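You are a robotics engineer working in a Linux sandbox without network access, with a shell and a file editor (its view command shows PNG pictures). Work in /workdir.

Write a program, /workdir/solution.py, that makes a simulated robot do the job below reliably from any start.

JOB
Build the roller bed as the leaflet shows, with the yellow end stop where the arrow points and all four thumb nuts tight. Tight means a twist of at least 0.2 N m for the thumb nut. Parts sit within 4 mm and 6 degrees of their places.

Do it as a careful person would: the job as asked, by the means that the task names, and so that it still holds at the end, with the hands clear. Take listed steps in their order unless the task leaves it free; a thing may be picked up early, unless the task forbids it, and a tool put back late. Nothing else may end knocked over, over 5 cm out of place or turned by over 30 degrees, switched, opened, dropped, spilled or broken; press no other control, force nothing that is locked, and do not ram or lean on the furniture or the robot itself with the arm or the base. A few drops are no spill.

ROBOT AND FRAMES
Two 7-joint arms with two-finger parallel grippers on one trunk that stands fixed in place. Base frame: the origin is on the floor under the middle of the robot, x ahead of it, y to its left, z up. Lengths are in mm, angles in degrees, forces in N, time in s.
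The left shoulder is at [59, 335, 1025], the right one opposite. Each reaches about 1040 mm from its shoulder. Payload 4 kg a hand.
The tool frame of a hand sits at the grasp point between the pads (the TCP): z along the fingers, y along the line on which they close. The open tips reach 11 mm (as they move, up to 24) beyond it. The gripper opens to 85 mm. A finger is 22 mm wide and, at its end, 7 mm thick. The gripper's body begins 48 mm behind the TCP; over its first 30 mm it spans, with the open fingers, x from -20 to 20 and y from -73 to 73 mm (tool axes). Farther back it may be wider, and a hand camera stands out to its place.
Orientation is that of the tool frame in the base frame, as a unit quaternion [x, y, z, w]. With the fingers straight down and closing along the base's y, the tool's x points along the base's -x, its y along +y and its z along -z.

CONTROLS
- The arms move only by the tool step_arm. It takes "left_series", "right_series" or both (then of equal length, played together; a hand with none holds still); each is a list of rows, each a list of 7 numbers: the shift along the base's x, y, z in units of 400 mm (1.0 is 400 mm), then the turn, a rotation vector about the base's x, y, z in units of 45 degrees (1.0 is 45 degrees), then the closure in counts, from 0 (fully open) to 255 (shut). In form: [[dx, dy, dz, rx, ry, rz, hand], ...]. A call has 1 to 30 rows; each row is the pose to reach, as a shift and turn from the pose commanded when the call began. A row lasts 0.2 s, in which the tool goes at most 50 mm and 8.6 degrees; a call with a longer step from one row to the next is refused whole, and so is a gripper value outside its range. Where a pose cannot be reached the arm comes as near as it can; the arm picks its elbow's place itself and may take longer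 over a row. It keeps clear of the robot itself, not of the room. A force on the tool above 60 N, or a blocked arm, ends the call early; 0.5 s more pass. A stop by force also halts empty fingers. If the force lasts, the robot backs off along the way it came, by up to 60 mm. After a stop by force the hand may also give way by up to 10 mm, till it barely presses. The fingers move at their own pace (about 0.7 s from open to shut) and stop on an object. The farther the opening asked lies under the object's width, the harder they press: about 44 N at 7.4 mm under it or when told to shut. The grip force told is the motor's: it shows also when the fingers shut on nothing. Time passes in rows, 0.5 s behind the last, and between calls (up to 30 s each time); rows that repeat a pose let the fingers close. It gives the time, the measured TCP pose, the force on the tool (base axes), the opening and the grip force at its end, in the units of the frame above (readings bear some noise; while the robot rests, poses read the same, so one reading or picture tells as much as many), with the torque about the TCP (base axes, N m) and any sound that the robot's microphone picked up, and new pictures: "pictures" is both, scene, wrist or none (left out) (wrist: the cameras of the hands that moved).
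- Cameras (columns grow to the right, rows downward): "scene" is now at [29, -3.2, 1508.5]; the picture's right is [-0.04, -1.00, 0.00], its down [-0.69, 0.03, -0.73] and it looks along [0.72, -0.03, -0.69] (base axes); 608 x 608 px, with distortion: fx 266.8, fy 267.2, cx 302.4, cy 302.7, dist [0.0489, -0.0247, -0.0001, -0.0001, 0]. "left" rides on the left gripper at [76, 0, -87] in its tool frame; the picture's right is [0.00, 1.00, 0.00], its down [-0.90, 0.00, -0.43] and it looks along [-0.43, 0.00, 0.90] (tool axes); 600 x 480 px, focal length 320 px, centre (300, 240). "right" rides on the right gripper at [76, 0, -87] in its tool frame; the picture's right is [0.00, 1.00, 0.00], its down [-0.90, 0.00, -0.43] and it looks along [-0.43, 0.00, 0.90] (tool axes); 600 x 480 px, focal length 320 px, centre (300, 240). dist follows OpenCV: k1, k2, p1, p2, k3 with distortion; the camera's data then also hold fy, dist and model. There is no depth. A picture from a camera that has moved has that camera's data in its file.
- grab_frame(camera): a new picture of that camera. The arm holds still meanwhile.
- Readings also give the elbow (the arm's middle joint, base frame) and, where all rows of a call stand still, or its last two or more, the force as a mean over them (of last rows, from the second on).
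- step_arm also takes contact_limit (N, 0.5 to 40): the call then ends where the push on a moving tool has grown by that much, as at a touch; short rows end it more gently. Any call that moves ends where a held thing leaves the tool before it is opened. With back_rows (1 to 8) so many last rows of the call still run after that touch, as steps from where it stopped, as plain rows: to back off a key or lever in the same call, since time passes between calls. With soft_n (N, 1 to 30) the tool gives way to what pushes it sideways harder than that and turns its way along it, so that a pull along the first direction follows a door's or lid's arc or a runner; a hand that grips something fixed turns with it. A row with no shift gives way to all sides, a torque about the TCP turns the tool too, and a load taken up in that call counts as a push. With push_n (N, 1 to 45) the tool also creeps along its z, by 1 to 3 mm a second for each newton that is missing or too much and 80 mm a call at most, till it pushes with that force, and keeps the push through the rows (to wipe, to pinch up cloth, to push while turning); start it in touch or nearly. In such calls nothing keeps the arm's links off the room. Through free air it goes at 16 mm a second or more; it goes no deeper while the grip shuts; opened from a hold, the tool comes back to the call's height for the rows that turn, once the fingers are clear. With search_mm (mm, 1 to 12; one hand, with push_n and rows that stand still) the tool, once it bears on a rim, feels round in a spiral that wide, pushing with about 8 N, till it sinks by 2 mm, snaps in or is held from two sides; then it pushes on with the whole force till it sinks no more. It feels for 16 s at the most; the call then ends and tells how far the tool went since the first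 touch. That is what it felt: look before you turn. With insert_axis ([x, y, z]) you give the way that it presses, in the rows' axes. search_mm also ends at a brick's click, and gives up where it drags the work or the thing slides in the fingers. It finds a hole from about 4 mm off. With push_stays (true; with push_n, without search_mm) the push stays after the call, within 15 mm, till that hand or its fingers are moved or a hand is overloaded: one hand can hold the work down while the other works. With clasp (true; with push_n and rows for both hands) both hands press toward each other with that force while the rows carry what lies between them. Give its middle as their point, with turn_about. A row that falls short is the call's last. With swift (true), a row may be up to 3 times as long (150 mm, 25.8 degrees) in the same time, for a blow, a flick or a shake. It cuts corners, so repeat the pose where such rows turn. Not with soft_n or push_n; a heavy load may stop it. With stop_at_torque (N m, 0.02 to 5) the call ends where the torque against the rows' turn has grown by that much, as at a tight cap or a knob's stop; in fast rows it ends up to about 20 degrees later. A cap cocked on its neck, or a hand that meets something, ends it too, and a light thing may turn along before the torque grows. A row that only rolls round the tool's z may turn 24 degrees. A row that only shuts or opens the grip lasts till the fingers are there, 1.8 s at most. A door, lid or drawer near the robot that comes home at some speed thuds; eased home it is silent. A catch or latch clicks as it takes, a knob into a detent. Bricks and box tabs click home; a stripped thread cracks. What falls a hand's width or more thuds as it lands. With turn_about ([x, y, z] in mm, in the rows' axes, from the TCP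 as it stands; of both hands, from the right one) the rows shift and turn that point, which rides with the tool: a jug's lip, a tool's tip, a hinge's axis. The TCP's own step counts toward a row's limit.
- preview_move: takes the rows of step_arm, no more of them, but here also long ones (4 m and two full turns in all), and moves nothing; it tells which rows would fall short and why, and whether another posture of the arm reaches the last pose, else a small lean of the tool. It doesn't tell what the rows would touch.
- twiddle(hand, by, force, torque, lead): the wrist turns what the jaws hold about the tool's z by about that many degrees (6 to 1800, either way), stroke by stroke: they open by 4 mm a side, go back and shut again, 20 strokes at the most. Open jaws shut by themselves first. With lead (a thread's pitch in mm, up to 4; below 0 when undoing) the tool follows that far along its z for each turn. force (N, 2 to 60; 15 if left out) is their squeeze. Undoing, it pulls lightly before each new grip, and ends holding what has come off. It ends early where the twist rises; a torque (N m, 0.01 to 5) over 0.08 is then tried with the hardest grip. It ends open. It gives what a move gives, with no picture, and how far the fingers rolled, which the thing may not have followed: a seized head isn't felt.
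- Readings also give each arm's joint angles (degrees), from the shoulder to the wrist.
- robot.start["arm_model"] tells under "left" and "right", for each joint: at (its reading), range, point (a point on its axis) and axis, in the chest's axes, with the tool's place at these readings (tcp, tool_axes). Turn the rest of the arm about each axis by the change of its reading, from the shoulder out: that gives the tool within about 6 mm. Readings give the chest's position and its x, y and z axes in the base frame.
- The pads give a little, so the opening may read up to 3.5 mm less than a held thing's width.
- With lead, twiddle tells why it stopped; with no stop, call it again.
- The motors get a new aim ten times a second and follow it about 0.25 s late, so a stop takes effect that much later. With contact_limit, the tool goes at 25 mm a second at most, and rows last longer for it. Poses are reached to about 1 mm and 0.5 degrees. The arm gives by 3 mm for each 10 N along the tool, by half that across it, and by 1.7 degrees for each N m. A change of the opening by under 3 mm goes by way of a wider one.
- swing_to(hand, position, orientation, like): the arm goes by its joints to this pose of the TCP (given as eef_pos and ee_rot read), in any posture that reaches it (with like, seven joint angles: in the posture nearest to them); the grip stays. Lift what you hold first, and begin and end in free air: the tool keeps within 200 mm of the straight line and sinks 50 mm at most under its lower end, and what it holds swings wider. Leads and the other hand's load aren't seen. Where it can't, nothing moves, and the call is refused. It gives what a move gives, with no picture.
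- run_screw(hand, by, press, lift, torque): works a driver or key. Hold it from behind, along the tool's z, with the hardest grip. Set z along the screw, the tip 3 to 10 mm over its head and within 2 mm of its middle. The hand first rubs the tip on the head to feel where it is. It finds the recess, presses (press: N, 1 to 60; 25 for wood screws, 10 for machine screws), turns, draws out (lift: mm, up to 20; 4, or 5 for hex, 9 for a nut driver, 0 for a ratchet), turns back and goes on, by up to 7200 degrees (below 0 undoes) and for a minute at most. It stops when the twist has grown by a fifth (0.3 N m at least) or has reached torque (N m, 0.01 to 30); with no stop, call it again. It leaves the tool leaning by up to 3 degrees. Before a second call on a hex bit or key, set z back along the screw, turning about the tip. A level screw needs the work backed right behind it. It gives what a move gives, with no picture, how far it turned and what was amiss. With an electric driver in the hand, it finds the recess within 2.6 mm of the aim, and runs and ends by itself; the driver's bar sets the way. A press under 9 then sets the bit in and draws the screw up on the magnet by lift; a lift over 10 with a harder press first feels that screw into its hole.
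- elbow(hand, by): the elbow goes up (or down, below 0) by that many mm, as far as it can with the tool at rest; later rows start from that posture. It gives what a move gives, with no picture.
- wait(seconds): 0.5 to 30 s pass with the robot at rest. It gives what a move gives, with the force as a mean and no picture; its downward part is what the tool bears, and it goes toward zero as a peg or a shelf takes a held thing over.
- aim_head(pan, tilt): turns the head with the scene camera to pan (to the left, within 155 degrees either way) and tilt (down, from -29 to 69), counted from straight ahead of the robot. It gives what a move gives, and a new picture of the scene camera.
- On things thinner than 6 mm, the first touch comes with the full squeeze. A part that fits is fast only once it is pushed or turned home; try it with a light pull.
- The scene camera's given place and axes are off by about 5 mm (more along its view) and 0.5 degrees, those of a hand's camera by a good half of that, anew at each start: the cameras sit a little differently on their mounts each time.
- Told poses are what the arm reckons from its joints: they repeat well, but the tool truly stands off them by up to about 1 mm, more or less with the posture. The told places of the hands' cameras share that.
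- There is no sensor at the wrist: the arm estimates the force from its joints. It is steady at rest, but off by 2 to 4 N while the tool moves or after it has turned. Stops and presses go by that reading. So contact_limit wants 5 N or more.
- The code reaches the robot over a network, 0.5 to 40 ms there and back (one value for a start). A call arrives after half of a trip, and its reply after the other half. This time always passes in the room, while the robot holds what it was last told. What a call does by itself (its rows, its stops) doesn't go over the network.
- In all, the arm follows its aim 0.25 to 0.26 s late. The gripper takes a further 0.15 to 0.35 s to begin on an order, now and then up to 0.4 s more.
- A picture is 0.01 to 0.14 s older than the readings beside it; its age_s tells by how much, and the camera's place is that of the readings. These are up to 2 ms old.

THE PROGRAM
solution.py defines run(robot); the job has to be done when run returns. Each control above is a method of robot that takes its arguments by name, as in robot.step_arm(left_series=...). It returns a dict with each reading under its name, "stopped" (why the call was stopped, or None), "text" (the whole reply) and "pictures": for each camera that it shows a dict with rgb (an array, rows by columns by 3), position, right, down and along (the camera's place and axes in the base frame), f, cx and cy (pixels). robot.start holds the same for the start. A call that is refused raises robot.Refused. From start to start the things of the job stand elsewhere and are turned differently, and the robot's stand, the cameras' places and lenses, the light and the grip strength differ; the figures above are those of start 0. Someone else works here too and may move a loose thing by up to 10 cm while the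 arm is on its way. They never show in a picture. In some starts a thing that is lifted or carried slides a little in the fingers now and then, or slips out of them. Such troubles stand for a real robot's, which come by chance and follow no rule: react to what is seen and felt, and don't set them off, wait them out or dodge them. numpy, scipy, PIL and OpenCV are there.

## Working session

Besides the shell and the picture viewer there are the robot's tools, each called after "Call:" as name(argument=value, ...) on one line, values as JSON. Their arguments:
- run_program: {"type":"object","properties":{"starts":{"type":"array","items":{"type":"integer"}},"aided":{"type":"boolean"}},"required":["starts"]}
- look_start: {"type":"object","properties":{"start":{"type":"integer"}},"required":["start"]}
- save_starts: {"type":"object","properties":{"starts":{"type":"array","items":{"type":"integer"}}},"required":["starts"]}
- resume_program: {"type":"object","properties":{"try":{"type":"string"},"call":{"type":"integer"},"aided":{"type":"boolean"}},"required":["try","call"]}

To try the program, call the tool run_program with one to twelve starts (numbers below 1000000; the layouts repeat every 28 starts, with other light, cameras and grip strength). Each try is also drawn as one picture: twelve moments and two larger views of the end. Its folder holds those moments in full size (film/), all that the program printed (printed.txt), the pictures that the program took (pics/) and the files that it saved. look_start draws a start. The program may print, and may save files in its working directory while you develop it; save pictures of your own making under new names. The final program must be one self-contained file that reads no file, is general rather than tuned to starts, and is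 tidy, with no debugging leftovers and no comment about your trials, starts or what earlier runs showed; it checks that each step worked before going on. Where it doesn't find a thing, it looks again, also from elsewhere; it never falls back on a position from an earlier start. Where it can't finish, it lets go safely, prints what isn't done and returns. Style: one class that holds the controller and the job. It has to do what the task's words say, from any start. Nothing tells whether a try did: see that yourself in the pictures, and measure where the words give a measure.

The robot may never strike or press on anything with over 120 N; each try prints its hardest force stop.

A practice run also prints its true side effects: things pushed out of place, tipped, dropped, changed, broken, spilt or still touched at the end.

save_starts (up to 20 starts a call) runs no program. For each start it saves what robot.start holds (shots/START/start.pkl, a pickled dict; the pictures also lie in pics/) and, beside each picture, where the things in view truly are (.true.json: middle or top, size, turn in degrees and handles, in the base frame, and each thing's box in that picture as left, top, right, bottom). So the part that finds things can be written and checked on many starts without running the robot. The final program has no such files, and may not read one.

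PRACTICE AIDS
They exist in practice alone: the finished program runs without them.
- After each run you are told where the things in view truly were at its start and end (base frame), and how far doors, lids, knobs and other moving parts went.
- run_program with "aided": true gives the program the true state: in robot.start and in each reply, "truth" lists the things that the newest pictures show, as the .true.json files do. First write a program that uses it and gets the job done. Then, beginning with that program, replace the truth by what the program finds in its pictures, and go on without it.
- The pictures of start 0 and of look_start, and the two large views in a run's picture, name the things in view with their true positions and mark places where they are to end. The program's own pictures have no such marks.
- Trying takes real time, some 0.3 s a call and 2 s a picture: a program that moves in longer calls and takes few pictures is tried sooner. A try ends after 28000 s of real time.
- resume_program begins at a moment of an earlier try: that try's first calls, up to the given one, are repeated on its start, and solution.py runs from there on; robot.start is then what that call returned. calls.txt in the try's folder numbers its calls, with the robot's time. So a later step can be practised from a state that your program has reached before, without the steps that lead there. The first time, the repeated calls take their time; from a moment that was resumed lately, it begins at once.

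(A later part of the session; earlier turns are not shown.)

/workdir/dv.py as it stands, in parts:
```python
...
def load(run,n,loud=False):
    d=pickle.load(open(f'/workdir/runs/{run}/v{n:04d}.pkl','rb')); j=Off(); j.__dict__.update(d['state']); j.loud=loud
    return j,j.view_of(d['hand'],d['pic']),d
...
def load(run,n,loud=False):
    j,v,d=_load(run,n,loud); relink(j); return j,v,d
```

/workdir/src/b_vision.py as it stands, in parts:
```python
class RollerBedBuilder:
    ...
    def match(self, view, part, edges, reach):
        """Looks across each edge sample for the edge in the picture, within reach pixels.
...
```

```bash
cd /workdir && W=150 ./lg 023_start101 286 300; W=150 ./lg 023_start102 274 284;  W=150 ./lg 023_start103 350 359; echo; W=150 ./lg 023_start104 257 267
```

```text
286 t473 move | l [729.2 -35.3 853.5 -91.2 -25. ] e[-0.3 0.8 0.2 -0.1 0.2 0.1] F[1.5, 0.9, -0.8] w4.1
287 t473 measure keeper 0.94 0 [0.6 0.42 -0.26 -0.14 -0.2 0.11]
287 t473 base 303 [0.83 0.73] [-0.36 -0.29 0.01 -0.01 0.03 0.04]
287 t473 misfit [0.05 0.44 41.09 0.05 0.36 40.8 ] [1.5, 0.9, -0.8]
288 t474 move | l [728.5 -34.5 834.7 -91.3 -24.8] e[-0.3 0.4 0.4 0.2 -0.1 0. ] F[-0.1, 1.2, -1.8] w4.1
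289 t474 measure keeper 0.94 0 [-0.02 0.18 0.06 -0.11 -0.07 -0.15]
289 t474 base 267 [0.9 0.79] [0.48 -0.05 -0.19 -0.01 0.04 -0.04]
289 t474 misfit [-0.84 0.1 23.18 -0.84 -0.31 22. ] [-0.1, 1.2, -1.8]
290 t475 move | l [728.2 -35. 830.4 -91.2 -24.7] e[-0.4 0.3 0.5 0.1 -0.2 -0.1] F[-0.7, -0.5, -1.7] w4.1
291 t482 move | l [728.2 -35. 820.9 -91.2 -24.7] e[-0.5 0.8 -0.4 -0.1 -0.2 -0.1] F[0.8, -2.2, 0.3] w4.1
292 t482 measure keeper 0.92 0 [0.18 -0.2 -0.29 -0.14 -0.16 0.08]
292 t482 base 196 [0.86 0.73] [-0.19 -0.17 -0.03 0.01 0.04 -0.03]
292 t482 misfit [-0.38 -0.47 8.52 -0.37 -0.62 6.5 ] [0.8, -2.2, 0.3]
293 t483 move | l [727.6 -34.4 813.2 -91.4 -24.6] e[-0.2 1.1 -0.1 0.1 0. 0.1] F[3.8, -0.8, -2.3] w4.1
294 t483 measure keeper 0.91 0 [0.03 0.31 -0.2 -0.08 -0.31 -0.13]
294 t483 base 186 [0.78 0.67] [0.17 0.1 -0.1 0.01 0.04 0.02]
294 t483 misfit [-1.57 -0.48 1.03 -1.57 -0.58 -0.87] [3.8, -0.8, -2.3]
295 t485 grip | l [727.6 -34.4 813.2 -91.4 -24.6] e[-0.2 0.7 0.7 0.1 0.1 0.2] F[0.4, 2.2, -3.7] w12.1
296 t486 move | l [727.6 -34.4 853.2 -91.4 -24.6] e[-0.8 -0.3 -0.9 0.1 0. 0.1] F[-1.1, 3.2, -2.0] w12.1
297 t488 move | l [727.6 -34.4 903.2 -91.4 -24.6] e[-0.2 0.2 -0.5 0.2 -0.1 0.2] F[-0.5, 3.3, -1.9] w60.4
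298 t488 base 564 [0.87 0.78] [-0.03 -0.3 -0.22 0.03 0.04 0.12]
298 t488 measure keeper 0.94 0 [-1.25 -0.43 3.65 -0. 0.26 -0.05]
298 t488 SETBACK the keeper isn't seen to sit in its place
299 t489 grip | l [727.6 -34.4 903.2 -91.4 -24.6] e[-0.3 0.2 -0.6 0.2 -0.1 0.2] F[-0.8, 3.6, -1.9] w68.3
300 t490 move | l [727.6 -34.4 910. -91.4 -24.6] e[-0.3 -0.3 -0.7 0.2 -0.1 0.2] F[0.6, 3.3, -2.8] w68.3
274 t424 measure keeper 0.94 0 [-0.01 0.15 0.14 0.19 0.07 0.11]
274 t424 base 246 [0.89 0.79] [-0.32 -0.5 0.3 -0.01 0.01 0.06]
274 t424 misfit [-0.71 0.68 21.54 -0.71 -0.13 21.53] [-1.6, 0.6, 0.3]
275 t425 move | r [729. 0.3 829.6 92.9 -25. ] e[0.2 -0.4 0.2 0.1 -0. 0.1] F[-0.7, 1.0, -1.0] w4.0
276 t431 move | r [729. 0.3 820.1 92.9 -25. ] e[-0.4 -0.5 -0.1 0. 0. 0.1] F[-1.1, -2.4, -0.8] w4.0
277 t431 measure keeper 0.9 0 [0.04 0.12 -0.02 0.06 0.14 -0.15]
277 t431 base 160 [0.84 0.7 ] [-0.06 -0.31 0.17 0. -0.01 -0.02]
277 t431 misfit [-0.53 0.01 8.17 -0.52 0.38 8.89] [-1.1, -2.4, -0.8]
278 t433 move | r [728.5 -0.3 811.6 93. -25.1] e[0.4 -0. 1. -0. -0.1 0.1] F[1.6, 0.5, 3.7] w4.0
279 t433 measure keeper 0.92 0 [-0.1 0.14 0.02 0.03 -0.07 0.08]
279 t433 base 166 [0.9 0.67] [-0.12 0.42 0.01 0.01 -0.02 0.02]
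279 t433 misfit [-0.74 0.36 1.79 -0.74 0.46 0.62] [1.6, 0.5, 3.7]
280 t434 grip | r [728.5 -0.3 811.6 93. -25.1] e[-0. 0.2 0.2 -0. -0.1 0.1] F[0.2, 1.3, 1.4] w11.9
281 t435 move | r [728.5 -0.3 851.6 93. -25.1] e[0.1 -0.3 0.5 -0. -0.2 -0. ] F[0.1, 1.3, -0.7] w11.9
282 t436 move | r [728.5 -0.3 901.6 93. -25.1] e[-0.6 0.1 0.4 -0.2 0.2 -0.1] F[1.2, 1.3, 0.6] w59.7
283 t436 base 524 [0.87 0.76] [0.09 -0.14 0.31 0.01 0. -0.14]
283 t436 measure keeper 0.91 0 [-1.12 0.33 3.64 0.18 -0.18 0.05]
283 t436 SETBACK the keeper isn't seen to sit in its place
284 t438 grip | l [520. 430. 1000. 0. -10.] e[0. 0. 0.6 -0.1 -0.1 0.1] F[-0.4, 0.3, 0.3] w68.3
350 t541 move | r [728.8 -4.9 828.8 88.6 -29.9] e[-0.4 0.2 -0.1 0.2 0.2 0.1] F[-1.2, -2.3, -0.3] w4.0
351 t548 move | r [728.8 -4.9 819.3 88.6 -29.9] e[-0.4 -0.6 -0.4 -0.1 0.1 0.1] F[-1.9, -3.8, -1.8] w4.0
352 t548 measure keeper 0.91 0 [0.1 0.2 0.37 0.05 0.45 -0.06]
352 t548 base 193 [0.62 0.59] [-0.21 -0.48 -0.15 0.01 0. 0.04]
352 t548 misfit [-0.82 -0.21 7.16 -0.81 0.53 10.06] [-1.9, -3.8, -1.8]
353 t549 move | r [728.3 -5.8 810.9 88.6 -30.3] e[0.3 -0.2 1.8 0.1 -0.1 0.1] F[-2.0, -0.8, 2.7] w4.0
354 t549 measure keeper 0.89 0 [0.23 -0.1 0.63 0.07 0.23 -0.07]
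354 t549 base 182 [0.68 0.57] [0.13 -0.19 0.27 0. 0.03 0.05]
354 t549 misfit [-0.64 -0.67 2.11 -0.64 -0.13 2.71] [-2.0, -0.8, 2.7]
355 t550 grip | r [728.3 -5.8 810.9 88.6 -30.3] e[0.3 -0.1 0.1 0.1 -0.1 0.1] F[-1.0, 0.0, 0.1] w12.1
356 t551 move | r [728.3 -5.8 850.9 88.6 -30.3] e[0.2 -0. 0.9 0.2 -0.1 -0.1] F[-1.4, -1.2, -0.7] w12.1
357 t553 move | r [728.3 -5.8 900.9 88.6 -30.3] e[-0.2 -0.4 0.2 0. -0.2 -0.1] F[0.6, 0.9, -0.7] w60.5
358 t553 base 487 [0.71 0.61] [0.13 0.11 0.53 -0.01 0.02 0.02]
358 t553 measure keeper 0.78 0 [-1.79 0.18 6.02 -0.23 0.04 -0.16]
358 t553 SETBACK the keeper isn't seen to sit in its place
359 t554 grip | l [520. 430. 1000. 0. -10.] e[0.2 -0.2 0.3 -0.2 -0.2 0.1] F[-2.2, 2.1, -0.4] w68.5

257 t381 measure keeper 0.9 0 [-0.48 -0.47 -0.61 0.03 -0.06 -0.02]
257 t381 base 283 [0.89 0.79] [0.14 0.12 0.41 -0. 0. 0.06]
257 t381 misfit [-0.66 -0.68 20.51 -0.66 0.77 21.13] [1.8, 0.9, -0.7]
258 t382 move | l [726.5 -33.8 833.6 -91.5 -24.5] e[-0.8 0.3 -0.1 -0.2 -0.1 -0.2] F[1.7, 0.2, -1.3] w4.1
259 t389 move | l [726.5 -33.8 824.1 -91.5 -24.5] e[-0.8 -0.4 -0.7 -0.1 0. -0. ] F[1.8, 1.3, -0.8] w4.1
260 t389 measure keeper 0.85 0 [-0.36 0.25 -1.5 0.06 0.51 -0.02]
260 t389 base 288 [0.89 0.79] [0.12 -0.35 0.54 -0.01 0. 0.04]
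260 t389 misfit [-0.66 0.38 4.88 -0.65 1.1 7.42] [1.8, 1.3, -0.8]
261 t390 move | l [725.6 -34.5 816.9 -91.6 -24. ] e[0.7 -0.2 2.4 -0.2 0.2 0.3] F[1.3, -0.7, 2.7] w4.1
262 t390 measure keeper 0.86 0 [0.05 -0.14 1.36 -0.02 -0.37 -0.1 ]
262 t390 base 249 [0.83 0.74] [-0.07 -0.2 0.49 0.01 -0.02 0.01]
262 t390 misfit [-0.79 -1.36 5.28 -0.77 0.43 2. ] [1.3, -0.7, 2.7]
263 t392 grip | l [725.6 -34.5 816.9 -91.6 -24. ] e[0.8 -0.2 2.4 -0.2 0.3 0.3] F[0.7, -1.4, 0.4] w11.8
264 t393 move | l [725.6 -34.5 856.9 -91.6 -24. ] e[-0.7 -0.3 0.3 -0.1 -0.1 0.1] F[-0.6, -1.1, -0.7] w11.8
265 t394 move | l [725.6 -34.5 906.9 -91.6 -24. ] e[-0. -0. -0.4 -0. 0.2 0.2] F[-0.9, 0.4, -0.2] w59.6
266 t394 base 518 [0.87 0.77] [-0.29 0.2 0.41 0.01 -0.01 -0.01]
266 t394 measure keeper 0.86 0 [-0.38 0.19 -0.87 0.16 -0.24 -0.09]
266 t394 seated [-0.39 -0.07 -0.21 -0.38 0.45 -1.53]
266 t394 CHECKPOINT keeper
266 t394 plan stop left 29 0.0 [723. 194. 778. 0. -20. 180.] [643. -159. 823. -1. -20. 180.]
267 t398 move | l [723.2 194.2 908.5 0.3 -20. ] e[-0.9 -0.4 0.1 -0.1 0.1 -0.2] F[-1.2, -2.0, -0.9] w59.6
```

```bash
cd /workdir && cat show.py; python3 show.py 2 1.3 023_start101:298 023_start102:283 023_start103:358 023_start104:266
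```

```text
from dv import *
# show.py cols scale run:n ...
ims=[]; cols=int(sys.argv[1]); sc=float(sys.argv[2])
for a in sys.argv[3:]:
    if ':' in a: run,a=a.split(':')
    j,v,d=load(run,int(a)); h=d['hand']
    if j.held[h]: j.fit([v],[(j.held[h],HELD)],(12,8,5,3,2,2))
    if j.base: j.fit([v],[(j.base,LYING)])
    im=draw(j,v,j.parts,sc); cv2.putText(im,f'{run} {a}',(4,20),0,.6,(0,255,0)); ims.append(im)
while len(ims)%cols: ims.append(ims[0]*0)
cv2.imwrite('pics/m.png',np.vstack([np.hstack(ims[i:i+cols]) for i in range(0,len(ims),cols)]))
```

View /workdir/pics/m.png

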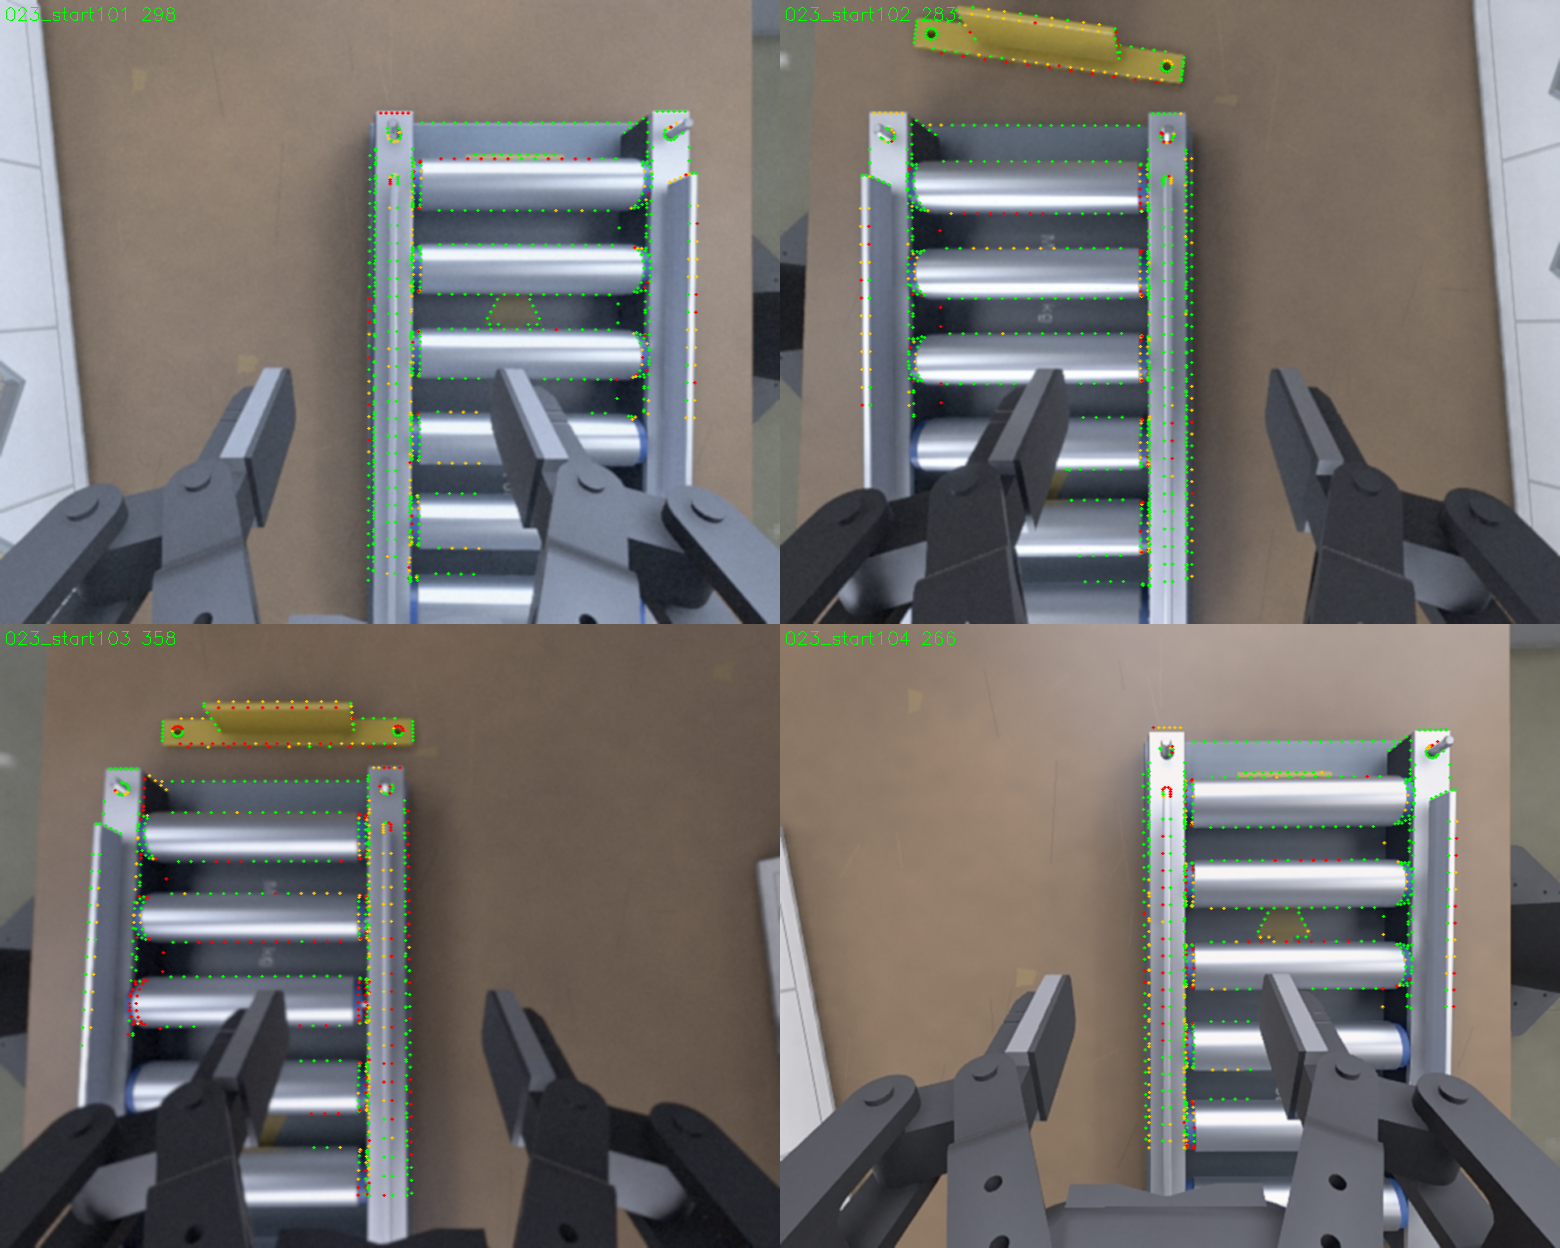

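```bash
cd /workdir && W=150 ./lg 023_start104 289 800 "gap|twists|SETBACK|CHECK|STOP|SOUND|plan"; awk '$1+0>=310 && $1+0<=330' runs/023_start104/log.txt | sed -E 's/ J\[[^]]*\]//g; s/  */ /g; s/\[ /[/g' | cut -c1-170
```

```text
311 t457 gap 6.27 0.0
361 t575 twists [0. 0.09 0.03 0.15 0.25 0.28 0.14 0.11 -0.08 -0.2 0.2 0.24 0.13 0.15 -0.06 -0.1 -0.09 -0.29 0.13 0.1 0.1 ] 25.7
366 t582 gap 0.77 0.28
366 t582 CHECKPOINT nut
366 t582 plan nut right 16 0.0 [794. -341. 773. -3. -10. 180.] [573. -158. 827. -1. -10. 180.]
391 t617 gap 6.62 0.0
408 t668 gap 3.9 0.0
429 t732 gap 0.32 0.0
436 t745 gap 0.79 0.0
447 t772 gap 0.89 0.0
475 t818 twists [0. 0.2 0.1 -0.05 -0.08 -0.2 -0.1 0.11 0.14 0.16 -0.06 -0.11 -0.03 -0.12 -0.07 -0.22 0.19 0.02 0.17 0.14 -0.14] 25.7
480 t825 gap 0.69 0.2
495 t852 twists [0. 0.18 0.07 0.19 0.12 0. -0.2 0.03 0.01 0.35] 25.6
496 t853 SETBACK a nut doesn't get tight
502 t859 CHECKPOINT stock
507 t866 CHECKPOINT stocked
511 t877 gap 0.6 0.0
515 t890 move | r [573.9 -156.4 821.1 -84. 0. ] e[-0.8 -1.5 0.6 27.2 0.4 0.2] F[-3.2, 1.0, -1.7] w25.2 STOP row 8 (right hand): the held thing left th
520 t897 gap 0.87 0.0
527 t910 gap 0.76 0.0
555 t953 twists [0. 0.02 0.23 0.16 -0.06 -0.2 -0.16 -0.31 -0.2 0.29 0.25 0.04 -0.1 0.01 -0.16 -0.23 -0.15 0.14 0.07 -0.08 0.01] 25.9
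560 t961 gap 0.76 0.29
560 t961 CHECKPOINT nut
560 t961 plan nut left 17 0.0 [783. 294. 773. -6. -10. 180.] [729. 130. 823. -2. -10. 180.]
585 t996 gap 6.43 0.0
637 t1144 twists [0. -0.18 -0.01 -0.02 -0.07 -0.03 0.04 0.04 0.04 0.08 -0.02 0.01 -0.12 0.23 0.16 0.15 0.13 0.08 0.1 0.04 -0.05] 26.2
642 t1152 gap 0.01 0.23
642 t1152 CHECKPOINT nut
642 t1152 plan nut right 22 0.0 [855. -376. 774. 13. -25. 180.] [717. -161. 828. -1. -25. 180.]
670 t1206 gap 6.34 0.0
683 t1242 gap 4.51 0.0
685 t1247 move | r [723. -160.6 825.5 -84. 0. ] e[1.4 -1.7 7.7 64. -0.2 0. ] F[-3.0, -1.1, 1.0] w23.3 STOP row 7 (right hand): the held thing left the
690 t1254 gap 4.36 0.0
732 t1358 twists [0. -0.1 0. 0.05 0.11 -0.01 -0.1 -0.12 -0.22 -0.27 0.04 0.21 0.11 0.06 0.04 -0.12 -0.1 -0.01 0. 0.13 -0.11] 25.5
738 t1368 gap 0.63 0.21
764 t1406 twists [0. -0.21 -0.39 -0.29 0.07 -0.01 -0.12 -0.14 -0.11 -0.09 -0.12 -0.04 0.18 0.07 0.03 -0.19 -0.24 -0.22 -0.24 0.05 0.02] 25.6
769 t1415 gap 0.79 0.18
789 t1455 twists [0. 0.07 0.03 -0.1 0.33 0.13 0.33 0.23 0.24 0.03 -0.04 -0.13 0.49] 26.0
794 t1462 gap 0.56 0.49
794 t1462 CHECKPOINT nut
310 t457 move | l [580.2 131.8 858.5 84. 0. ] e[-0.2 0.3 -0.3 -0. 0. 0.2] F[1.0, 0.0, 1.1] T[-0.11, 0.22, 0.01] w33.7
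311 t457 base 419 [0.8 0.71] [0.03 -0.13 -0.13 -0.03 -0.01 -0.04]
311 t457 measure nut 0.94 0 [0. -0.02 0.13 0. 0. 0. ]
311 t457 gap 6.27 0.0
312 t459 move | l [580.2 131.7 823.6 84. 0. ] e[0.3 0.3 0.2 -0. 0. 0. ] F[-1.2, 0.2, 1.1] T[-0.07, -0.19, 0.15] w33.7
313 t462 move | l [580.2 131.7 823.2 -84. 0. ] e[0.4 -0.6 0.5 -0.1 -0.4 0.1] F[-0.2, -2.9, 1.8] T[0.02, 0.08, -0.09] w26.6
314 t466 move | l [580.2 131.7 823.2 84. 0. ] e[0.5 0.6 -0.2 0.2 0.1 0.1] F[0.7, 1.0, 0.9] T[-0.28, 0.22, 0.08] w33.7
315 t469 move | l [580.2 131.7 822.7 -84. 0. ] e[0.1 0.8 0.7 -0.2 -0.2 0.3] F[-0.5, 0.3, 1.1] T[-0.1, -0.03, -0.04] w24.8
316 t473 move | l [580.2 131.7 822.7 84. 0. ] e[0.2 0.1 0.3 -0. 0.1 -0.1] F[-0.3, 1.1, -0.2] T[-0.22, 0.04, -0.12] w34.0
317 t476 move | l [580.2 131.7 822.2 -84. 0. ] e[0.3 0.1 0.6 -0.2 -0.1 0.1] F[-0.6, -0.7, 1.3] T[-0.36, 0.05, -0.03] w25.5
318 t480 move | l [580.2 131.7 822.2 84. 0. ] e[0.2 0.5 0.4 0.1 -0. -0.2] F[-0.7, 0.1, -0.3] T[-0.06, -0.01, 0.04] w34.4
319 t483 move | l [580.2 131.7 821.8 -84. 0. ] e[0.6 -0.8 0.7 -0.2 -0.1 0.1] F[-0.5, -1.4, 0.4] T[-0.3, 0.13, -0.04] w26.6
320 t486 move | l [580.2 131.7 821.8 84. 0. ] e[-0.3 1.1 -0.3 0. -0.1 -0.1] F[0.2, 1.0, 0.3] T[-0.19, 0.02, -0.02] w34.4
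321 t490 move | l [580.2 131.7 821.3 -84. 0. ] e[0.2 0.5 0.6 -0.2 0.1 -0.1] F[-1.8, 0.0, -0.2] T[-0.12, -0.24, -0.1] w24.8
322 t493 move | l [580.2 131.7 821.3 84. 0. ] e[0.1 0.8 -0.1 -0. 0. 0.2] F[-0.5, 0.1, 0.2] T[-0.09, -0.03, 0.05] w33.7
323 t496 move | l [580.2 131.7 820.8 -84. 0. ] e[0.5 -0.4 0.6 -0.3 -0.1 0.1] F[-0.3, -1.3, 1.3] T[-0.2, 0.18, -0.06] w25.9
324 t500 move | l [580.2 131.7 820.8 84. 0. ] e[0.3 0.4 -0. -0.1 -0.1 0.2] F[-0.2, 1.0, -0.5] T[-0.17, 0.13, -0.1] w34.0
325 t504 move | l [580.2 131.7 820.4 -84. 0. ] e[0.4 0.5 0.6 -0.2 -0.2 -0. ] F[0.0, 1.1, 2.2] T[-0.14, 0.22, -0.14] w26.3
326 t507 move | l [580.2 131.7 820.4 84. 0. ] e[0.3 0.4 -0.3 0.1 -0.1 -0.2] F[1.2, 1.9, 1.1] T[-0.31, 0.25, -0.09] w34.0
327 t510 move | l [580.2 131.7 819.9 -84. 0. ] e[0.4 -0.4 0.7 -0.4 -0.3 0.2] F[-2.5, -1.9, 1.3] T[-0.1, 0.07, -0.14] w24.8
328 t514 move | l [580.2 131.7 819.9 84. 0. ] e[-0. 0.2 -0.3 -0. 0.2 -0.2] F[-0.9, 0.5, 0.9] T[-0.06, -0.08, -0.06] w33.7
329 t517 move | l [580.2 131.7 819.4 -84. 0. ] e[0.6 -0.1 0.9 -0.2 -0.1 0.1] F[-1.0, -1.6, 1.0] T[-0.24, 0.15, -0.06] w25.9
330 t521 move | l [580.2 131.7 819.4 84. 0. ] e[-0. 0.7 -0.4 -0.1 -0.2 0. ] F[-0.9, 0.3, 0.2] T[-0.06, -0.04, 0.11] w33.7
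```

```bash
cd /workdir && grep -H -E "twists" runs/01*/log.txt runs/02[0-2]*/log.txt | cut -c6-150 | head -40; awk '$1+0>=336 && $1+0<=363' runs/023_start104/log.txt | sed -E 's/ J\[[^]]*\]//g; s/  */ /g; s/\[ /[/g' | cut -c1-170
```

```text
020_start1/log.txt:415 t726 twists [ 0.   -0.25 -0.31 -0.33 -0.32 -0.4  -0.35 -0.31 -0.39 -0.33 -0.27 -0.3  -0.27 -0.24 -0.25 -0.38 -0.29 -0.29 -
336 t541 move | l [580.2 131.7 818. 84. 0. ] e[-0.1 0.7 -0.2 0.1 0. 0. ] F[-0.8, 0.3, 0.1] T[-0.15, -0.12, -0.03] w34.0
337 t544 move | l [580.2 131.7 817.6 -84. 0. ] e[0.2 0.9 0.5 0.2 -0. 0.2] F[0.1, -0.1, 2.0] T[-0.05, 0.36, -0.01] w24.8
338 t548 move | l [580.2 131.7 817.6 84. 0. ] e[0.5 -0.1 -0.3 -0.2 0.1 -0.1] F[0.2, 0.2, -0.2] T[-0.14, 0.17, 0.04] w33.7
339 t551 move | l [580.2 131.7 817.1 -84. 0. ] e[0.4 -0.1 1.3 -0.4 -0.2 -0. ] F[-2.6, 0.5, 3.1] T[-0.22, -0.08, -0.08] w25.9
340 t555 move | l [580.2 131.7 817.1 84. 0. ] e[0.5 0.6 0. 0. -0.2 -0.2] F[-0.5, 1.2, 0.7] T[-0.24, 0.08, 0.07] w34.4
341 t556 grip | l [580.2 131.7 817.1 84. 0. ] e[0.6 0.6 0. 0.2 -0.2 -0.2] F[-1.8, 0.9, 1.4] T[-0.21, -0.05, 0.1] w25.5
342 t557 move | l [580.2 131.7 817.1 78. 0. ] e[0.6 0.6 0. 0.3 -0.2 -0.1] F[0.3, -0.7, 0.2] T[-0.09, 0.05, 0.23] w25.5
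343 t558 move | l [580.2 131.7 817.1 72. 0. ] e[0.7 0.6 -0.1 0.3 -0.3 -0.2] F[-0.9, 0.6, 0.1] T[-0.16, 0.06, 0.17] w25.5
344 t559 move | l [580.2 131.7 817.1 66. 0. ] e[0.8 0.6 -0.1 0.3 -0.1 -0.2] F[0.1, 0.2, -1.3] T[-0.04, 0.1, 0.29] w25.5
345 t560 move | l [580.2 131.7 817.1 60. 0. ] e[1. 0.7 -0.2 0.5 -0.2 -0.1] F[2.8, -0.9, -0.2] T[0.26, 0.12, 0.39] w26.3
346 t561 move | l [580.2 131.7 817.1 54. 0. ] e[0.7 0.2 -0.2 0.4 -0.4 -0.2] F[3.0, -0.2, -0.5] T[0.07, -0.05, 0.42] w26.6
347 t562 move | l [580.2 131.7 817.1 48. 0. ] e[0.5 -0.1 -0.1 0.1 -0.2 0.1] F[2.1, -1.0, -0.7] T[0.21, 0.06, 0.28] w26.6
348 t563 move | l [580.2 131.7 817.1 42. 0. ] e[0.8 0.2 -0.2 0.2 -0.2 -0.1] F[2.0, -0.6, -0.5] T[0.0, -0.2, 0.25] w26.6
349 t564 move | l [580.2 131.7 817.1 36. 0. ] e[0.4 -0.2 -0.1 -0.3 0.1 0. ] F[0.7, -1.7, -1.3] T[0.05, -0.11, 0.06] w26.3
350 t565 move | l [580.2 131.7 817.1 30. 0. ] e[0.7 -0.1 -0.1 -0.2 0.1 0. ] F[0.3, -0.8, -1.8] T[0.18, -0.04, -0.06] w25.5
351 t566 move | l [580.2 131.7 817.1 24. 0. ] e[0.8 -0. -0.1 0.5 0. -0.2] F[-0.4, -2.5, -0.7] T[0.03, -0.23, 0.34] w25.2
352 t566 move | l [580.2 131.7 817.1 18. 0. ] e[0.3 -0.2 -0.1 0.5 -0.1 -0.2] F[0.2, -1.9, -0.4] T[-0.09, -0.11, 0.38] w25.5
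353 t567 move | l [580.2 131.7 817.1 12. 0. ] e[0.6 -0.1 -0.1 0.7 -0.2 -0.3] F[-0.2, -2.5, -0.8] T[0.05, -0.15, 0.27] w26.3
354 t568 move | l [580.2 131.7 817.1 6. 0. ] e[-0. -0.2 -0.2 0.3 0.1 -0.2] F[1.1, -3.3, -1.3] T[0.08, -0.07, 0.29] w26.6
355 t569 move | l [580.2 131.7 817.1 0. 0. ] e[-0.2 -0.2 -0.3 0.1 0. -0.1] F[0.5, -2.6, -1.7] T[0.06, -0.13, 0.08] w26.6
356 t570 move | l [580.2 131.7 817.1 -6. 0. ] e[-0.4 -0.2 -0.4 0. -0. -0.2] F[-0.4, -1.1, -1.4] T[-0.14, -0.17, 0.04] w26.6
357 t571 move | l [580.2 131.7 817.1 -12. 0. ] e[-0.4 -0.1 -0.4 -0.2 0.1 -0.2] F[-1.7, -2.5, -1.6] T[0.03, -0.07, 0.05] w26.3
358 t572 move | l [580.2 131.7 817.1 -18. 0. ] e[-0.5 -0. -0.5 -0.4 0.2 -0.3] F[-1.6, -3.1, -0.1] T[0.22, -0.02, -0.15] w25.5
359 t573 move | l [580.2 131.7 817.1 -24. 0. ] e[-0.2 -0. -0.5 0.3 -0.2 -0.2] F[-0.8, -2.9, -0.5] T[0.07, -0.15, 0.27] w25.2
360 t574 move | l [580.2 131.7 817.1 -30. 0. ] e[-0.7 0.3 -0.6 0.7 -0.1 -0.2] F[-2.4, -2.4, -0.5] T[0.12, -0.3, 0.24] w25.9
361 t575 move | l [580.2 131.7 817.1 -36. 0. ] e[0.1 -0.1 -0.6 0.3 -0.1 -0.2] F[-1.5, -2.8, -2.4] T[0.21, -0.29, 0.24] w26.3
361 t575 twists [0. 0.09 0.03 0.15 0.25 0.28 0.14 0.11 -0.08 -0.2 0.2 0.24 0.13 0.15 -0.06 -0.1 -0.09 -0.29 0.13 0.1 0.1 ] 25.7
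362 t576 grip | l [580.2 131.7 817.1 -36. 0. ] e[0.3 0.7 -0.4 0.3 -0.1 -0.2] F[-1.4, 0.0, -1.0] T[0.07, -0.18, 0.02] w33.7
363 t577 move | l [580.2 131.7 865.9 -36. 0. ] e[0.4 0.7 0.3 0.3 -0.1 -0.2] F[-0.5, 0.4, -0.8] T[-0.05, -0.14, 0.0] w33.7
```

```bash
cd /workdir && ls runs/023_start104 | grep -v pkl; cat runs/023_start104/printed.txt | head; grep -n -A28 "def stroke" src_v2/c_job.py | head -90
```

```text
calls.txt
film
film.png
log.txt
pics
printed.txt
solution.py
Setback: a nut doesn't get tight.
The roller bed is built and its four nuts are tight.
331:    def stroke(self, hand, nut):
332-        """Turns a nut by one stroke with a light grip; the open fingers go back above the fins. Tells whether all went smoothly."""
333-        yaws = np.linspace(STROKE / 2, -STROKE / 2, 8)
334-        self.opening[hand] = NUT - 2.5
335-        turned = self.follow({hand: [self.on_nut(nut, yaw, (yaw - yaws[0]) / 360 * PITCH) for yaw in yaws]})
336-        if not turned or self.reading[hand + "_width"] < NUT - 2.4:
337-            return False
338-        nut.pose = raised(nut.pose, -STROKE / 360 * PITCH)
339-        self.opening[hand] = NUT + 8.0
340-        self.follow({hand: [self.aim[hand]] + [self.on_nut(nut, yaw, 12) for yaw in yaws[::-1]] + [self.on_nut(nut, yaws[0])] * 2})
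341-        return norm(offset(self.on_nut(nut, yaws[0]), self.measured(hand))[:3]) < 2.5
342-
343-    def twist(self, hand, nut):
344-        """Turns a nut on in small steps with the hardest grip, and gives the greatest twist that it bore."""
345-        self.set_opening([hand], 0.0)
346-        twists = [0.0]
347-        for yaw in np.arange(STROKE / 2 - 6, -STROKE / 4, -6):
348-            self.follow({hand: [self.on_nut(nut, yaw)] * 2})
349-            twists.append(self.reading[hand + "_wrist_torque"][2] - WRIST_FRICTION)
350-            if twists[-1] >= FIRM:
351-                break
352-        self.note("twists", np.round(twists, 2), self.reading[hand + "_grasp_force"])
353-        return max(twists)
354-
355-    def tighten(self, nut, seat):
356-        """Runs a nut that rests on its stud down to its seat, and on till it is tight."""
357-        hand = min(HANDS, key=lambda hand: norm(self.stretch(hand, self.on_nut(nut, 0))))
358-        self.make_way(hand)
359-        self.opening[hand], twist = NUT + 8.0, 0.0
```

```bash
cd /workdir && grep -H -E "twiddle" runs/*/log.txt | cut -c6-520 | head -24; grep -H -E "twist|torque" runs/01[0-9]*/log.txt | grep -v twiddle | cut -c6-200 | head -30
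```

```text
013_start28/log.txt:290 twiddle {'hand': 'left', 'by': 1800, 'force': 15, 'torque': 0.3, 'lead': 1} -> clock: 472.2
013_start28/log.txt:292 twiddle {'hand': 'left', 'by': 1800, 'force': 15, 'torque': 0.3, 'lead': 1} -> clock: 539.6
013_start28/log.txt:294 twiddle {'hand': 'left', 'by': 1800, 'force': 15, 'torque': 0.3, 'lead': 1} -> clock: 602.3
013_start28/log.txt:318 twiddle {'hand': 'right', 'by': 1800, 'force': 15, 'torque': 0.3, 'lead': 1} -> clock: 632.4
015_start28/log.txt:306 twiddle {'hand': 'right', 'by': 360, 'force': 15, 'torque': 0.3, 'lead': 1} -> ['clock: 469.6', 'fingers rolled: 360.0', 'strokes: 3'] ['stopped', 'text', 'clock', 'chest position', 'chest axes', 'head pan, tilt', 'fingers rolled', 'strokes', 'truth', 'pictures']
013_start28/log.txt:left_wrist_torque: [0.3, 0.2, 0.18]
013_start28/log.txt:right_wrist_torque: [0.45, 0.27, 0.02]
013_start28/log.txt:left_wrist_torque: [0.26, 0.27, 0.05]
013_start28/log.txt:right_wrist_torque: [0.23, 0.05, -0.1]
013_start28/log.txt:left_wrist_torque: [0.27, 0.14, 0.17]
013_start28/log.txt:right_wrist_torque: [0.13, -0.07, -0.2]
013_start28/log.txt:294 t602 tw | l [ 584.5  123.8  822.2 -157.9   -0.5] e[0. 0. 0. 0. 0. 0.] F[3.2, -3.0, 2.1] T[0.27, 0.14, 0.17] w58.0 J[3, 53, -36, 77, 32, 60, 114] STOP the twist at the wris
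013_start28/log.txt:left_wrist_torque: [0.06, 0.05, -0.01]
013_start28/log.txt:right_wrist_torque: [-0.15, -0.19, 0.01]
016_start28/log.txt:298 t452 move | r [ 576.1 -166.5  824.7  -84.     0. ] e[ 0.9  0.7 -0.1 90.8  0.1  0.2] F[-0.5, 0.0, -0.1] T[0.36, 0.01, 0.13] w24.8 J[15, 44, -4, 83, 3, 52, -13] STOP stopped
016_start28/log.txt:298 t452 TEXT ["right joints allow a turn about the tool's z of: [210.0, -230.0]", 'stopped in row 5 (right hand): the torque grew by the amount asked; the commanded pose is n
```

```bash
cd /workdir && python3 - <<'E'
import pickle,glob,re
f=sorted(glob.glob('runs/020_start1/v*.pkl'))[-1]
import numpy as np
from types import SimpleNamespace
d=pickle.load(open(f,'rb'))
for t in d['truth']:
    if 'nut' in t['name']: print(t)
for r in sorted(glob.glob('runs/*/log.txt')):
    pass
E
grep -h -o -E "right_grasp_force.{0,10}" runs/*/printed.txt | head -3; ls runs/017_start28 runs/016_start28 | grep -v pkl; tail -n 45 runs/017_start28/log.txt | sed -E 's/ J\[[^]]*\]//g; s/  */ /g; s/\[ /[/g' | cut -c1-170
```

```text
{'name': 'thumb nut', 'centre': [614.0, 126.0, 794.0], 'size': [27.0, 27.0, 18.0], 'yaw': -19.0, 'tilt': 0, 'foot_top_z': [785.0, 803.0]}
{'name': 'thumb nut', 'centre': [744.0, 290.0, 749.0], 'size': [27.0, 27.0, 18.0], 'yaw': 0.0, 'tilt': 0, 'foot_top_z': [740.0, 758.0]}
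{'name': 'thumb nut', 'centre': [782.0, -355.0, 749.0], 'size': [27.0, 27.0, 18.0], 'yaw': 5.0, 'tilt': 0, 'foot_top_z': [740.0, 758.0]}
{'name': 'thumb nut', 'centre': [881.0, -376.0, 749.0], 'size': [27.0, 27.0, 18.0], 'yaw': -27.0, 'tilt': 0, 'foot_top_z': [740.0, 758.0]}
right_grasp_force: 0.0
right_grasp_force: 0.0
runs/016_start28:
calls.txt
film
film.png
log.txt
pics
printed.txt
solution.py

runs/017_start28:
calls.txt
film
film.png
log.txt
pics
printed.txt
solution.py
327 t532 measure nut 0.23 [0.46 0.51 0.24 -0.11 0.03 0. ]
327 t532 nut [0.64 -0.74 -3.42 0.64 -0.43 -3.18]
327 t532 CHECKPOINT snug
328 t534 grip | r [577.5 -166.5 818.3 60. 0. ] e[-0.8 -0.1 0.2 0.1 -0.2 0. ] F[2.2, 2.5, 2.0] T[-0.65, -0.05, 0.07] w26.8
329 t535 move | r [577.5 -166.5 818.3 56. 0. ] e[-0.7 0.2 0.2 0.2 -0.1 -0.1] F[2.0, 0.2, 0.0] T[-0.09, 0.31, 0.21] w26.8
330 t536 move | r [577.5 -166.5 818.3 52. 0. ] e[-0.8 -0. 0.1 0.2 -0.1 -0.1] F[0.2, -1.0, 2.5] T[-0.07, 0.33, 0.12] w26.8
331 t537 move | r [577.5 -166.5 818.3 48. 0. ] e[-0.6 0.3 -0.1 0.3 -0. 0.1] F[0.7, -0.6, 1.3] T[-0.12, 0.07, 0.09] w26.4
332 t537 TRUTH [577.0, -166.0, 797.0] -29.0 0 [788.0, 806.0]
333 t538 move | r [577.5 -166.5 818.3 44. 0. ] e[-0.6 0.3 -0.1 -0.1 -0. 0.1] F[-0.3, -0.2, 1.8] T[-0.09, 0.12, 0.04] w25.6
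334 t539 move | r [577.5 -166.5 818.3 40. 0. ] e[-0.6 0.3 0. 0.3 -0. 0.1] F[2.6, 0.4, -0.2] T[-0.14, 0.27, -0.04] w25.2
335 t540 move | r [577.5 -166.5 818.3 36. 0. ] e[-0.5 0.4 -0.1 0.8 -0.3 0. ] F[1.2, 0.0, 2.2] T[-0.19, 0.06, 0.25] w24.8
336 t540 TRUTH [577.0, -166.0, 797.0] -31.0 0 [788.0, 806.0]
337 t541 move | r [577.5 -166.5 818.3 32. 0. ] e[-0.6 0.4 -0.1 0.8 -0.4 0. ] F[0.6, 1.7, 2.9] T[-0.3, 0.05, 0.25] w24.8
338 t542 move | r [577.5 -166.5 818.3 28. 0. ] e[-0.6 0.4 -0.1 0.5 -0.4 0. ] F[-1.0, -1.8, 1.8] T[0.25, -0.07, 0.24] w25.2
339 t542 move | r [577.5 -166.5 818.3 24. 0. ] e[-0.6 0.4 -0.1 0.7 -0.4 0.2] F[0.2, -0.5, 2.1] T[0.12, 0.06, 0.36] w25.2
340 t542 TRUTH [577.0, -166.0, 797.0] -42.0 0 [788.0, 806.0]
341 t543 move | r [577.5 -166.5 818.3 20. 0. ] e[-0.6 0.4 -0.1 0.8 -0.2 0.1] F[1.4, 0.9, 1.8] T[-0.52, 0.0, 0.45] w25.2
342 t544 move | r [577.5 -166.5 818.3 16. 0. ] e[-0.6 0.4 -0.2 1. -0.2 0.1] F[-0.5, 2.6, 2.6] T[-0.79, -0.27, 0.55] w25.2
343 t545 move | r [577.5 -166.5 818.3 12. 0. ] e[-0.6 0.4 -0.2 0.9 -0.2 0.1] F[2.2, 2.0, -0.4] T[-0.2, 0.09, 0.69] w25.2
344 t545 TRUTH [577.0, -166.0, 797.0] -52.0 0 [788.0, 806.0]
345 t546 move | r [577.5 -166.5 818.3 8. 0. ] e[-0.7 0.4 -0.3 0.9 -0.4 0.1] F[0.6, -0.2, 3.1] T[-0.14, 0.27, 0.44] w25.2
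346 t547 move | r [577.5 -166.5 818.3 4. 0. ] e[-0.6 0.5 -0.3 1.2 -0.3 0.1] F[1.4, -0.9, 0.6] T[0.2, 0.16, 0.4] w26.0
347 t548 move | r [577.5 -166.5 818.3 0. 0. ] e[-0.9 0.6 -0.3 0.9 -0.3 -0.2] F[2.2, 0.4, 0.9] T[-0.19, 0.31, 0.45] w26.4
348 t548 TRUTH [577.0, -166.0, 797.0] -56.0 0 [788.0, 806.0]
349 t549 move | r [577.5 -166.5 818.3 -4. 0. ] e[-0.9 0.6 -0.4 0.6 -0.3 -0.1] F[0.8, -0.7, 2.0] T[0.2, 0.0, 0.47] w26.8
350 t550 move | r [577.5 -166.5 818.3 -8. 0. ] e[-0.9 0.6 -0.5 0.5 -0.2 0. ] F[2.2, 1.5, 2.2] T[-0.42, 0.21, 0.49] w26.8
351 t551 move | r [577.5 -166.5 818.3 -12. 0. ] e[-1. 0.6 -0.5 0.7 -0.2 0. ] F[1.3, 0.2, 2.2] T[0.16, 0.07, 0.42] w26.8
352 t551 TRUTH [577.0, -166.0, 797.0] -57.0 0 [788.0, 806.0]
353 t552 move | r [577.5 -166.5 818.3 -16. 0. ] e[-1.1 0.7 -0.4 0.6 -0.1 0.1] F[1.9, 1.7, 2.4] T[-0.35, 0.18, 0.38] w26.8
354 t553 move | r [577.5 -166.5 818.3 -20. 0. ] e[-1.2 0.8 -0.4 0.3 -0.1 0.2] F[-0.2, 1.2, 2.4] T[0.14, 0.08, 0.1] w26.8
355 t554 move | r [577.5 -166.5 818.3 -24. 0. ] e[-1.4 1. -0.4 0.6 0. 0.1] F[-0.9, 3.4, 0.7] T[-0.1, 0.03, 0.18] w26.4
356 t554 TRUTH [577.0, -166.0, 797.0] -58.0 0 [788.0, 806.0]
357 t555 move | r [577.5 -166.5 818.3 -28. 0. ] e[-1. 0.8 -0.4 -0.1 -0.3 0.3] F[1.8, 4.8, 2.2] T[-0.23, 0.09, 0.03] w26.0
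358 t556 move | r [577.5 -166.5 818.3 -32. 0. ] e[-1.2 1.1 -0.4 -0.2 -0.3 0.1] F[0.7, 3.3, 1.7] T[-0.21, 0.08, -0.1] w25.2
359 t557 move | r [577.5 -166.5 818.3 -36. 0. ] e[-1.2 1.1 -0.4 1. -0.2 0.2] F[1.0, 5.7, -0.1] T[-0.5, 0.02, 0.25] w24.8
360 t557 TRUTH [577.0, -166.0, 797.0] -58.0 0 [788.0, 806.0]
361 t558 move | r [577.5 -166.5 818.3 -40. 0. ] e[-1.3 1.2 -0.4 1.2 -0.2 0.2] F[0.7, 3.6, 1.0] T[-0.33, 0.32, 0.35] w25.2
362 t559 move | r [577.5 -166.5 818.3 -44. 0. ] e[-1.3 1.4 -0.5 1.3 -0.4 0.2] F[1.5, 4.9, 0.6] T[-0.28, 0.05, 0.48] w25.6
363 t560 move | r [577.5 -166.5 818.3 -48. 0. ] e[-0.8 1. -0.6 1.1 -0.2 0.3] F[0.4, 2.8, 2.2] T[0.06, -0.27, 0.45] w26.0
364 t560 TRUTH [577.0, -166.0, 797.0] -61.0 0 [788.0, 806.0]
365 t560 move | r [577.5 -166.5 818.3 -52. 0. ] e[-0.5 0.8 -0.6 1.1 -0.3 0.1] F[0.0, 3.8, 2.1] T[-0.21, -0.05, 0.51] w26.4
366 t562 move | r [577.5 -166.5 818.3 -56. 0. ] e[-0.2 0.1 -0.4 1. -0.3 0.3] F[5.3, 4.0, 0.3] T[-0.36, 0.39, 0.29] w26.8
367 t562 move | r [577.5 -166.5 818.3 -60. 0. ] e[-0.4 0.6 -0.4 0.7 -0.4 0.1] F[3.9, 3.0, -0.2] T[-0.24, 0.36, 0.28] w26.8
368 t562 TRUTH [577.0, -166.0, 797.0] -61.0 0 [788.0, 806.0]
real 454
```

```bash
cd /workdir && python3 - <<'E'
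import re,glob,numpy as np
for f in ['runs/023_start104/log.txt']+sorted(glob.glob('runs/02[01]*/log.txt'))+sorted(glob.glob('runs/01[6-9]*/log.txt')):
    groups={}
    for l in open(f):
        m=re.match(r'(\d+) t\d+ move \| (\w) \[([^\]]*)\] e\[([^\]]*)\] F\[([^\]]*)\] T\[([^\]]*)\] w([\d.]+)',l)
        if not m: continue
        p=[float(x) for x in m[3].split()]; e=[float(x) for x in m[4].split()]; T=[float(x) for x in m[6].split(',')]; w=float(m[7])
        if abs(abs(p[3])-84)<.1 and abs(p[4])<.1 and p[2]<835 and 'STOP' not in l:
            groups.setdefault((m[2],round(p[0]/20),round(p[1]/20),p[3]>0),[]).append((T[2],e[3]))
    for k,v in groups.items():
        v=np.array(v)
        if len(v)>3: print(f[5:-8],k,len(v),'T',v[:,0].mean().round(2),v[:,0].std().round(2),'yaw err',v[:,1].mean().round(2),v[:,1].std().round(2))
E
awk '$1+0>=393 && $1+0<=416' runs/020_start1/log.txt | sed -E 's/ J\[[^]]*\]//g; s/  */ /g; s/\[ /[/g' | cut -c1-150
```

```text
023_start104 ('l', 29, 7, True) 15 T 0.01 0.08 yaw err 0.0 0.11
023_start104 ('l', 29, 7, False) 14 T -0.07 0.05 yaw err -0.21 0.15
023_start104 ('r', 29, -8, True) 37 T -0.04 0.11 yaw err 0.03 0.12
023_start104 ('r', 29, -8, False) 28 T -0.04 0.09 yaw err -0.38 0.18
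023_start104 ('l', 37, 6, True) 16 T -0.01 0.07 yaw err -0.12 0.1
023_start104 ('l', 37, 6, False) 15 T 0.02 0.07 yaw err -0.19 0.15
023_start104 ('r', 36, -8, True) 24 T -0.02 0.11 yaw err -0.06 0.14
023_start104 ('r', 36, -8, False) 19 T -0.02 0.11 yaw err -0.41 0.26
020_start1 ('l', 29, 6, True) 17 T -0.28 0.14 yaw err -19.83 52.42
020_start1 ('l', 29, 6, False) 15 T -0.05 0.2 yaw err 13.98 49.43
017_start28 ('r', 29, -8, True) 16 T -0.01 0.08 yaw err 0.09 0.17
017_start28 ('r', 29, -8, False) 15 T 0.03 0.07 yaw err -0.12 0.14
393 t702 move | l [585.3 126.1 815.2 -84. 0. ] e[-0.7 0.1 1.5 -16.3 2.5 -0.3] F[1.2, 2.1, 5.0] T[-0.39, 0.55, -0.18] w26.1 STOP stopped in row 3 (left
394 t705 move | l [585.3 126.1 815.2 84. 0. ] e[-4.4 -13.9 0.4 -1.9 1.6 0.3] F[-10.5, -14.0, 0.5] T[-0.35, -0.2, -0.51] w32.3
395 t707 grip | l [585.3 126.1 815.2 84. 0. ] e[1.9 -0.4 0.8 -0.3 0.4 0.2] F[0.0, -0.2, 0.4] T[-0.08, 0.05, -0.18] w0.0
396 t708 move | l [585.3 126.1 815.2 78. 0. ] e[2.9 -0.8 0.4 -0.3 0.4 0.3] F[-1.4, -0.2, 0.0] T[-0.11, -0.13, -0.11] w0.0
397 t709 move | l [585.3 126.1 815.2 72. 0. ] e[2.6 -0.5 0.6 -0.6 0.3 0.4] F[-0.8, -1.6, 0.9] T[0.09, -0.07, -0.17] w0.0
398 t710 move | l [585.3 126.1 815.2 66. 0. ] e[2.3 -0.1 0. -0.7 0.3 0.4] F[-0.2, 0.0, 0.5] T[-0.19, 0.1, -0.19] w0.0
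399 t711 move | l [585.3 126.1 815.2 60. 0. ] e[2. -0.2 1.5 -0.7 0.3 0.3] F[-0.6, -1.4, 1.6] T[0.04, -0.12, -0.18] w0.0
400 t712 move | l [585.3 126.1 815.2 54. 0. ] e[2.3 -0.2 0.5 -0.4 0.3 0.3] F[0.3, -0.6, -1.5] T[-0.04, 0.11, -0.26] w0.0
401 t712 move | l [585.3 126.1 815.2 48. 0. ] e[1.9 -0.3 0.2 -0.6 0.3 0.4] F[0.3, 2.0, -0.6] T[-0.47, 0.05, -0.21] w0.0
402 t713 move | l [585.3 126.1 815.2 42. 0. ] e[2.8 -0.6 1. -0.5 0.3 0.4] F[0.9, -0.5, 0.5] T[-0.15, 0.17, -0.17] w0.0
403 t714 move | l [585.3 126.1 815.2 36. 0. ] e[2.7 -0.4 0.9 -0.3 0.3 0.5] F[0.3, 0.4, 1.2] T[-0.21, 0.13, -0.25] w0.0
404 t715 move | l [585.3 126.1 815.2 30. 0. ] e[2.2 -0.9 0.7 -0.7 0.4 0.4] F[-0.7, -0.1, 1.7] T[-0.18, 0.07, -0.19] w0.0
405 t716 move | l [585.3 126.1 815.2 24. 0. ] e[2.2 0. 0.3 -0.6 0.5 0.2] F[0.7, -0.6, 0.7] T[-0.19, 0.19, -0.13] w0.0
406 t717 move | l [585.3 126.1 815.2 18. 0. ] e[2. -0.1 0. -0.3 0.5 0.2] F[0.4, 1.9, 0.9] T[-0.53, 0.15, -0.16] w0.0
407 t718 move | l [585.3 126.1 815.2 12. 0. ] e[2.4 -0.6 0.5 -0.6 0.4 0.2] F[-0.6, 1.6, 0.6] T[-0.36, -0.02, -0.13] w0.0
408 t719 move | l [585.3 126.1 815.2 6. 0. ] e[1.9 -0.3 0.6 -0.6 -0. 0.2] F[-0.5, -2.0, -0.2] T[0.13, -0.02, -0.1] w0.0
409 t720 move | l [585.3 126.1 815.2 0. 0. ] e[2.8 -0.3 0.2 -0.3 0.1 0.2] F[0.1, 0.6, 1.1] T[-0.31, 0.16, -0.11] w0.0
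410 t721 move | l [585.3 126.1 815.2 -6. 0. ] e[2.5 -0.2 0.6 -0.7 0.2 0.3] F[1.1, -1.0, -2.1] T[-0.11, 0.25, -0.24] w0.0
411 t722 move | l [585.3 126.1 815.2 -12. 0. ] e[2.1 -0.4 0.6 -0.6 0.2 0.3] F[0.6, -0.8, 1.4] T[-0.16, 0.17, -0.15] w0.0
412 t723 move | l [585.3 126.1 815.2 -18. 0. ] e[1.9 -0.6 0.1 -0.4 0.3 0.3] F[1.2, 1.4, 0.1] T[-0.45, 0.28, -0.15] w0.0
413 t724 move | l [585.3 126.1 815.2 -24. 0. ] e[1.6 -0.7 0.3 -0.3 0.3 0.3] F[-0.7, -0.7, 0.7] T[-0.14, 0.0, -0.2] w0.0
414 t725 move | l [585.3 126.1 815.2 -30. 0. ] e[2.7 -0.7 0.9 -0.6 0.3 0.3] F[-1.0, -0.4, 1.1] T[-0.21, -0.07, -0.23] w0.0
415 t726 move | l [585.3 126.1 815.2 -36. 0. ] e[2.5 -0.5 0.7 -0.4 0.3 0.3] F[1.0, -0.1, 2.3] T[-0.13, 0.16, -0.32] w0.0
415 t726 twists [0. -0.25 -0.31 -0.33 -0.32 -0.4 -0.35 -0.31 -0.39 -0.33 -0.27 -0.3 -0.27 -0.24 -0.25 -0.38 -0.29 -0.29 -0.34 -0.37 -0.46] 26.6
416 t727 grip | l [585.3 126.1 815.2 -36. 0. ] e[0. 0.3 -0.3 -0.4 0.5 0.2] F[-1.7, 0.3, -0.1] T[-0.04, 0.35, -0.24] w32.7
```

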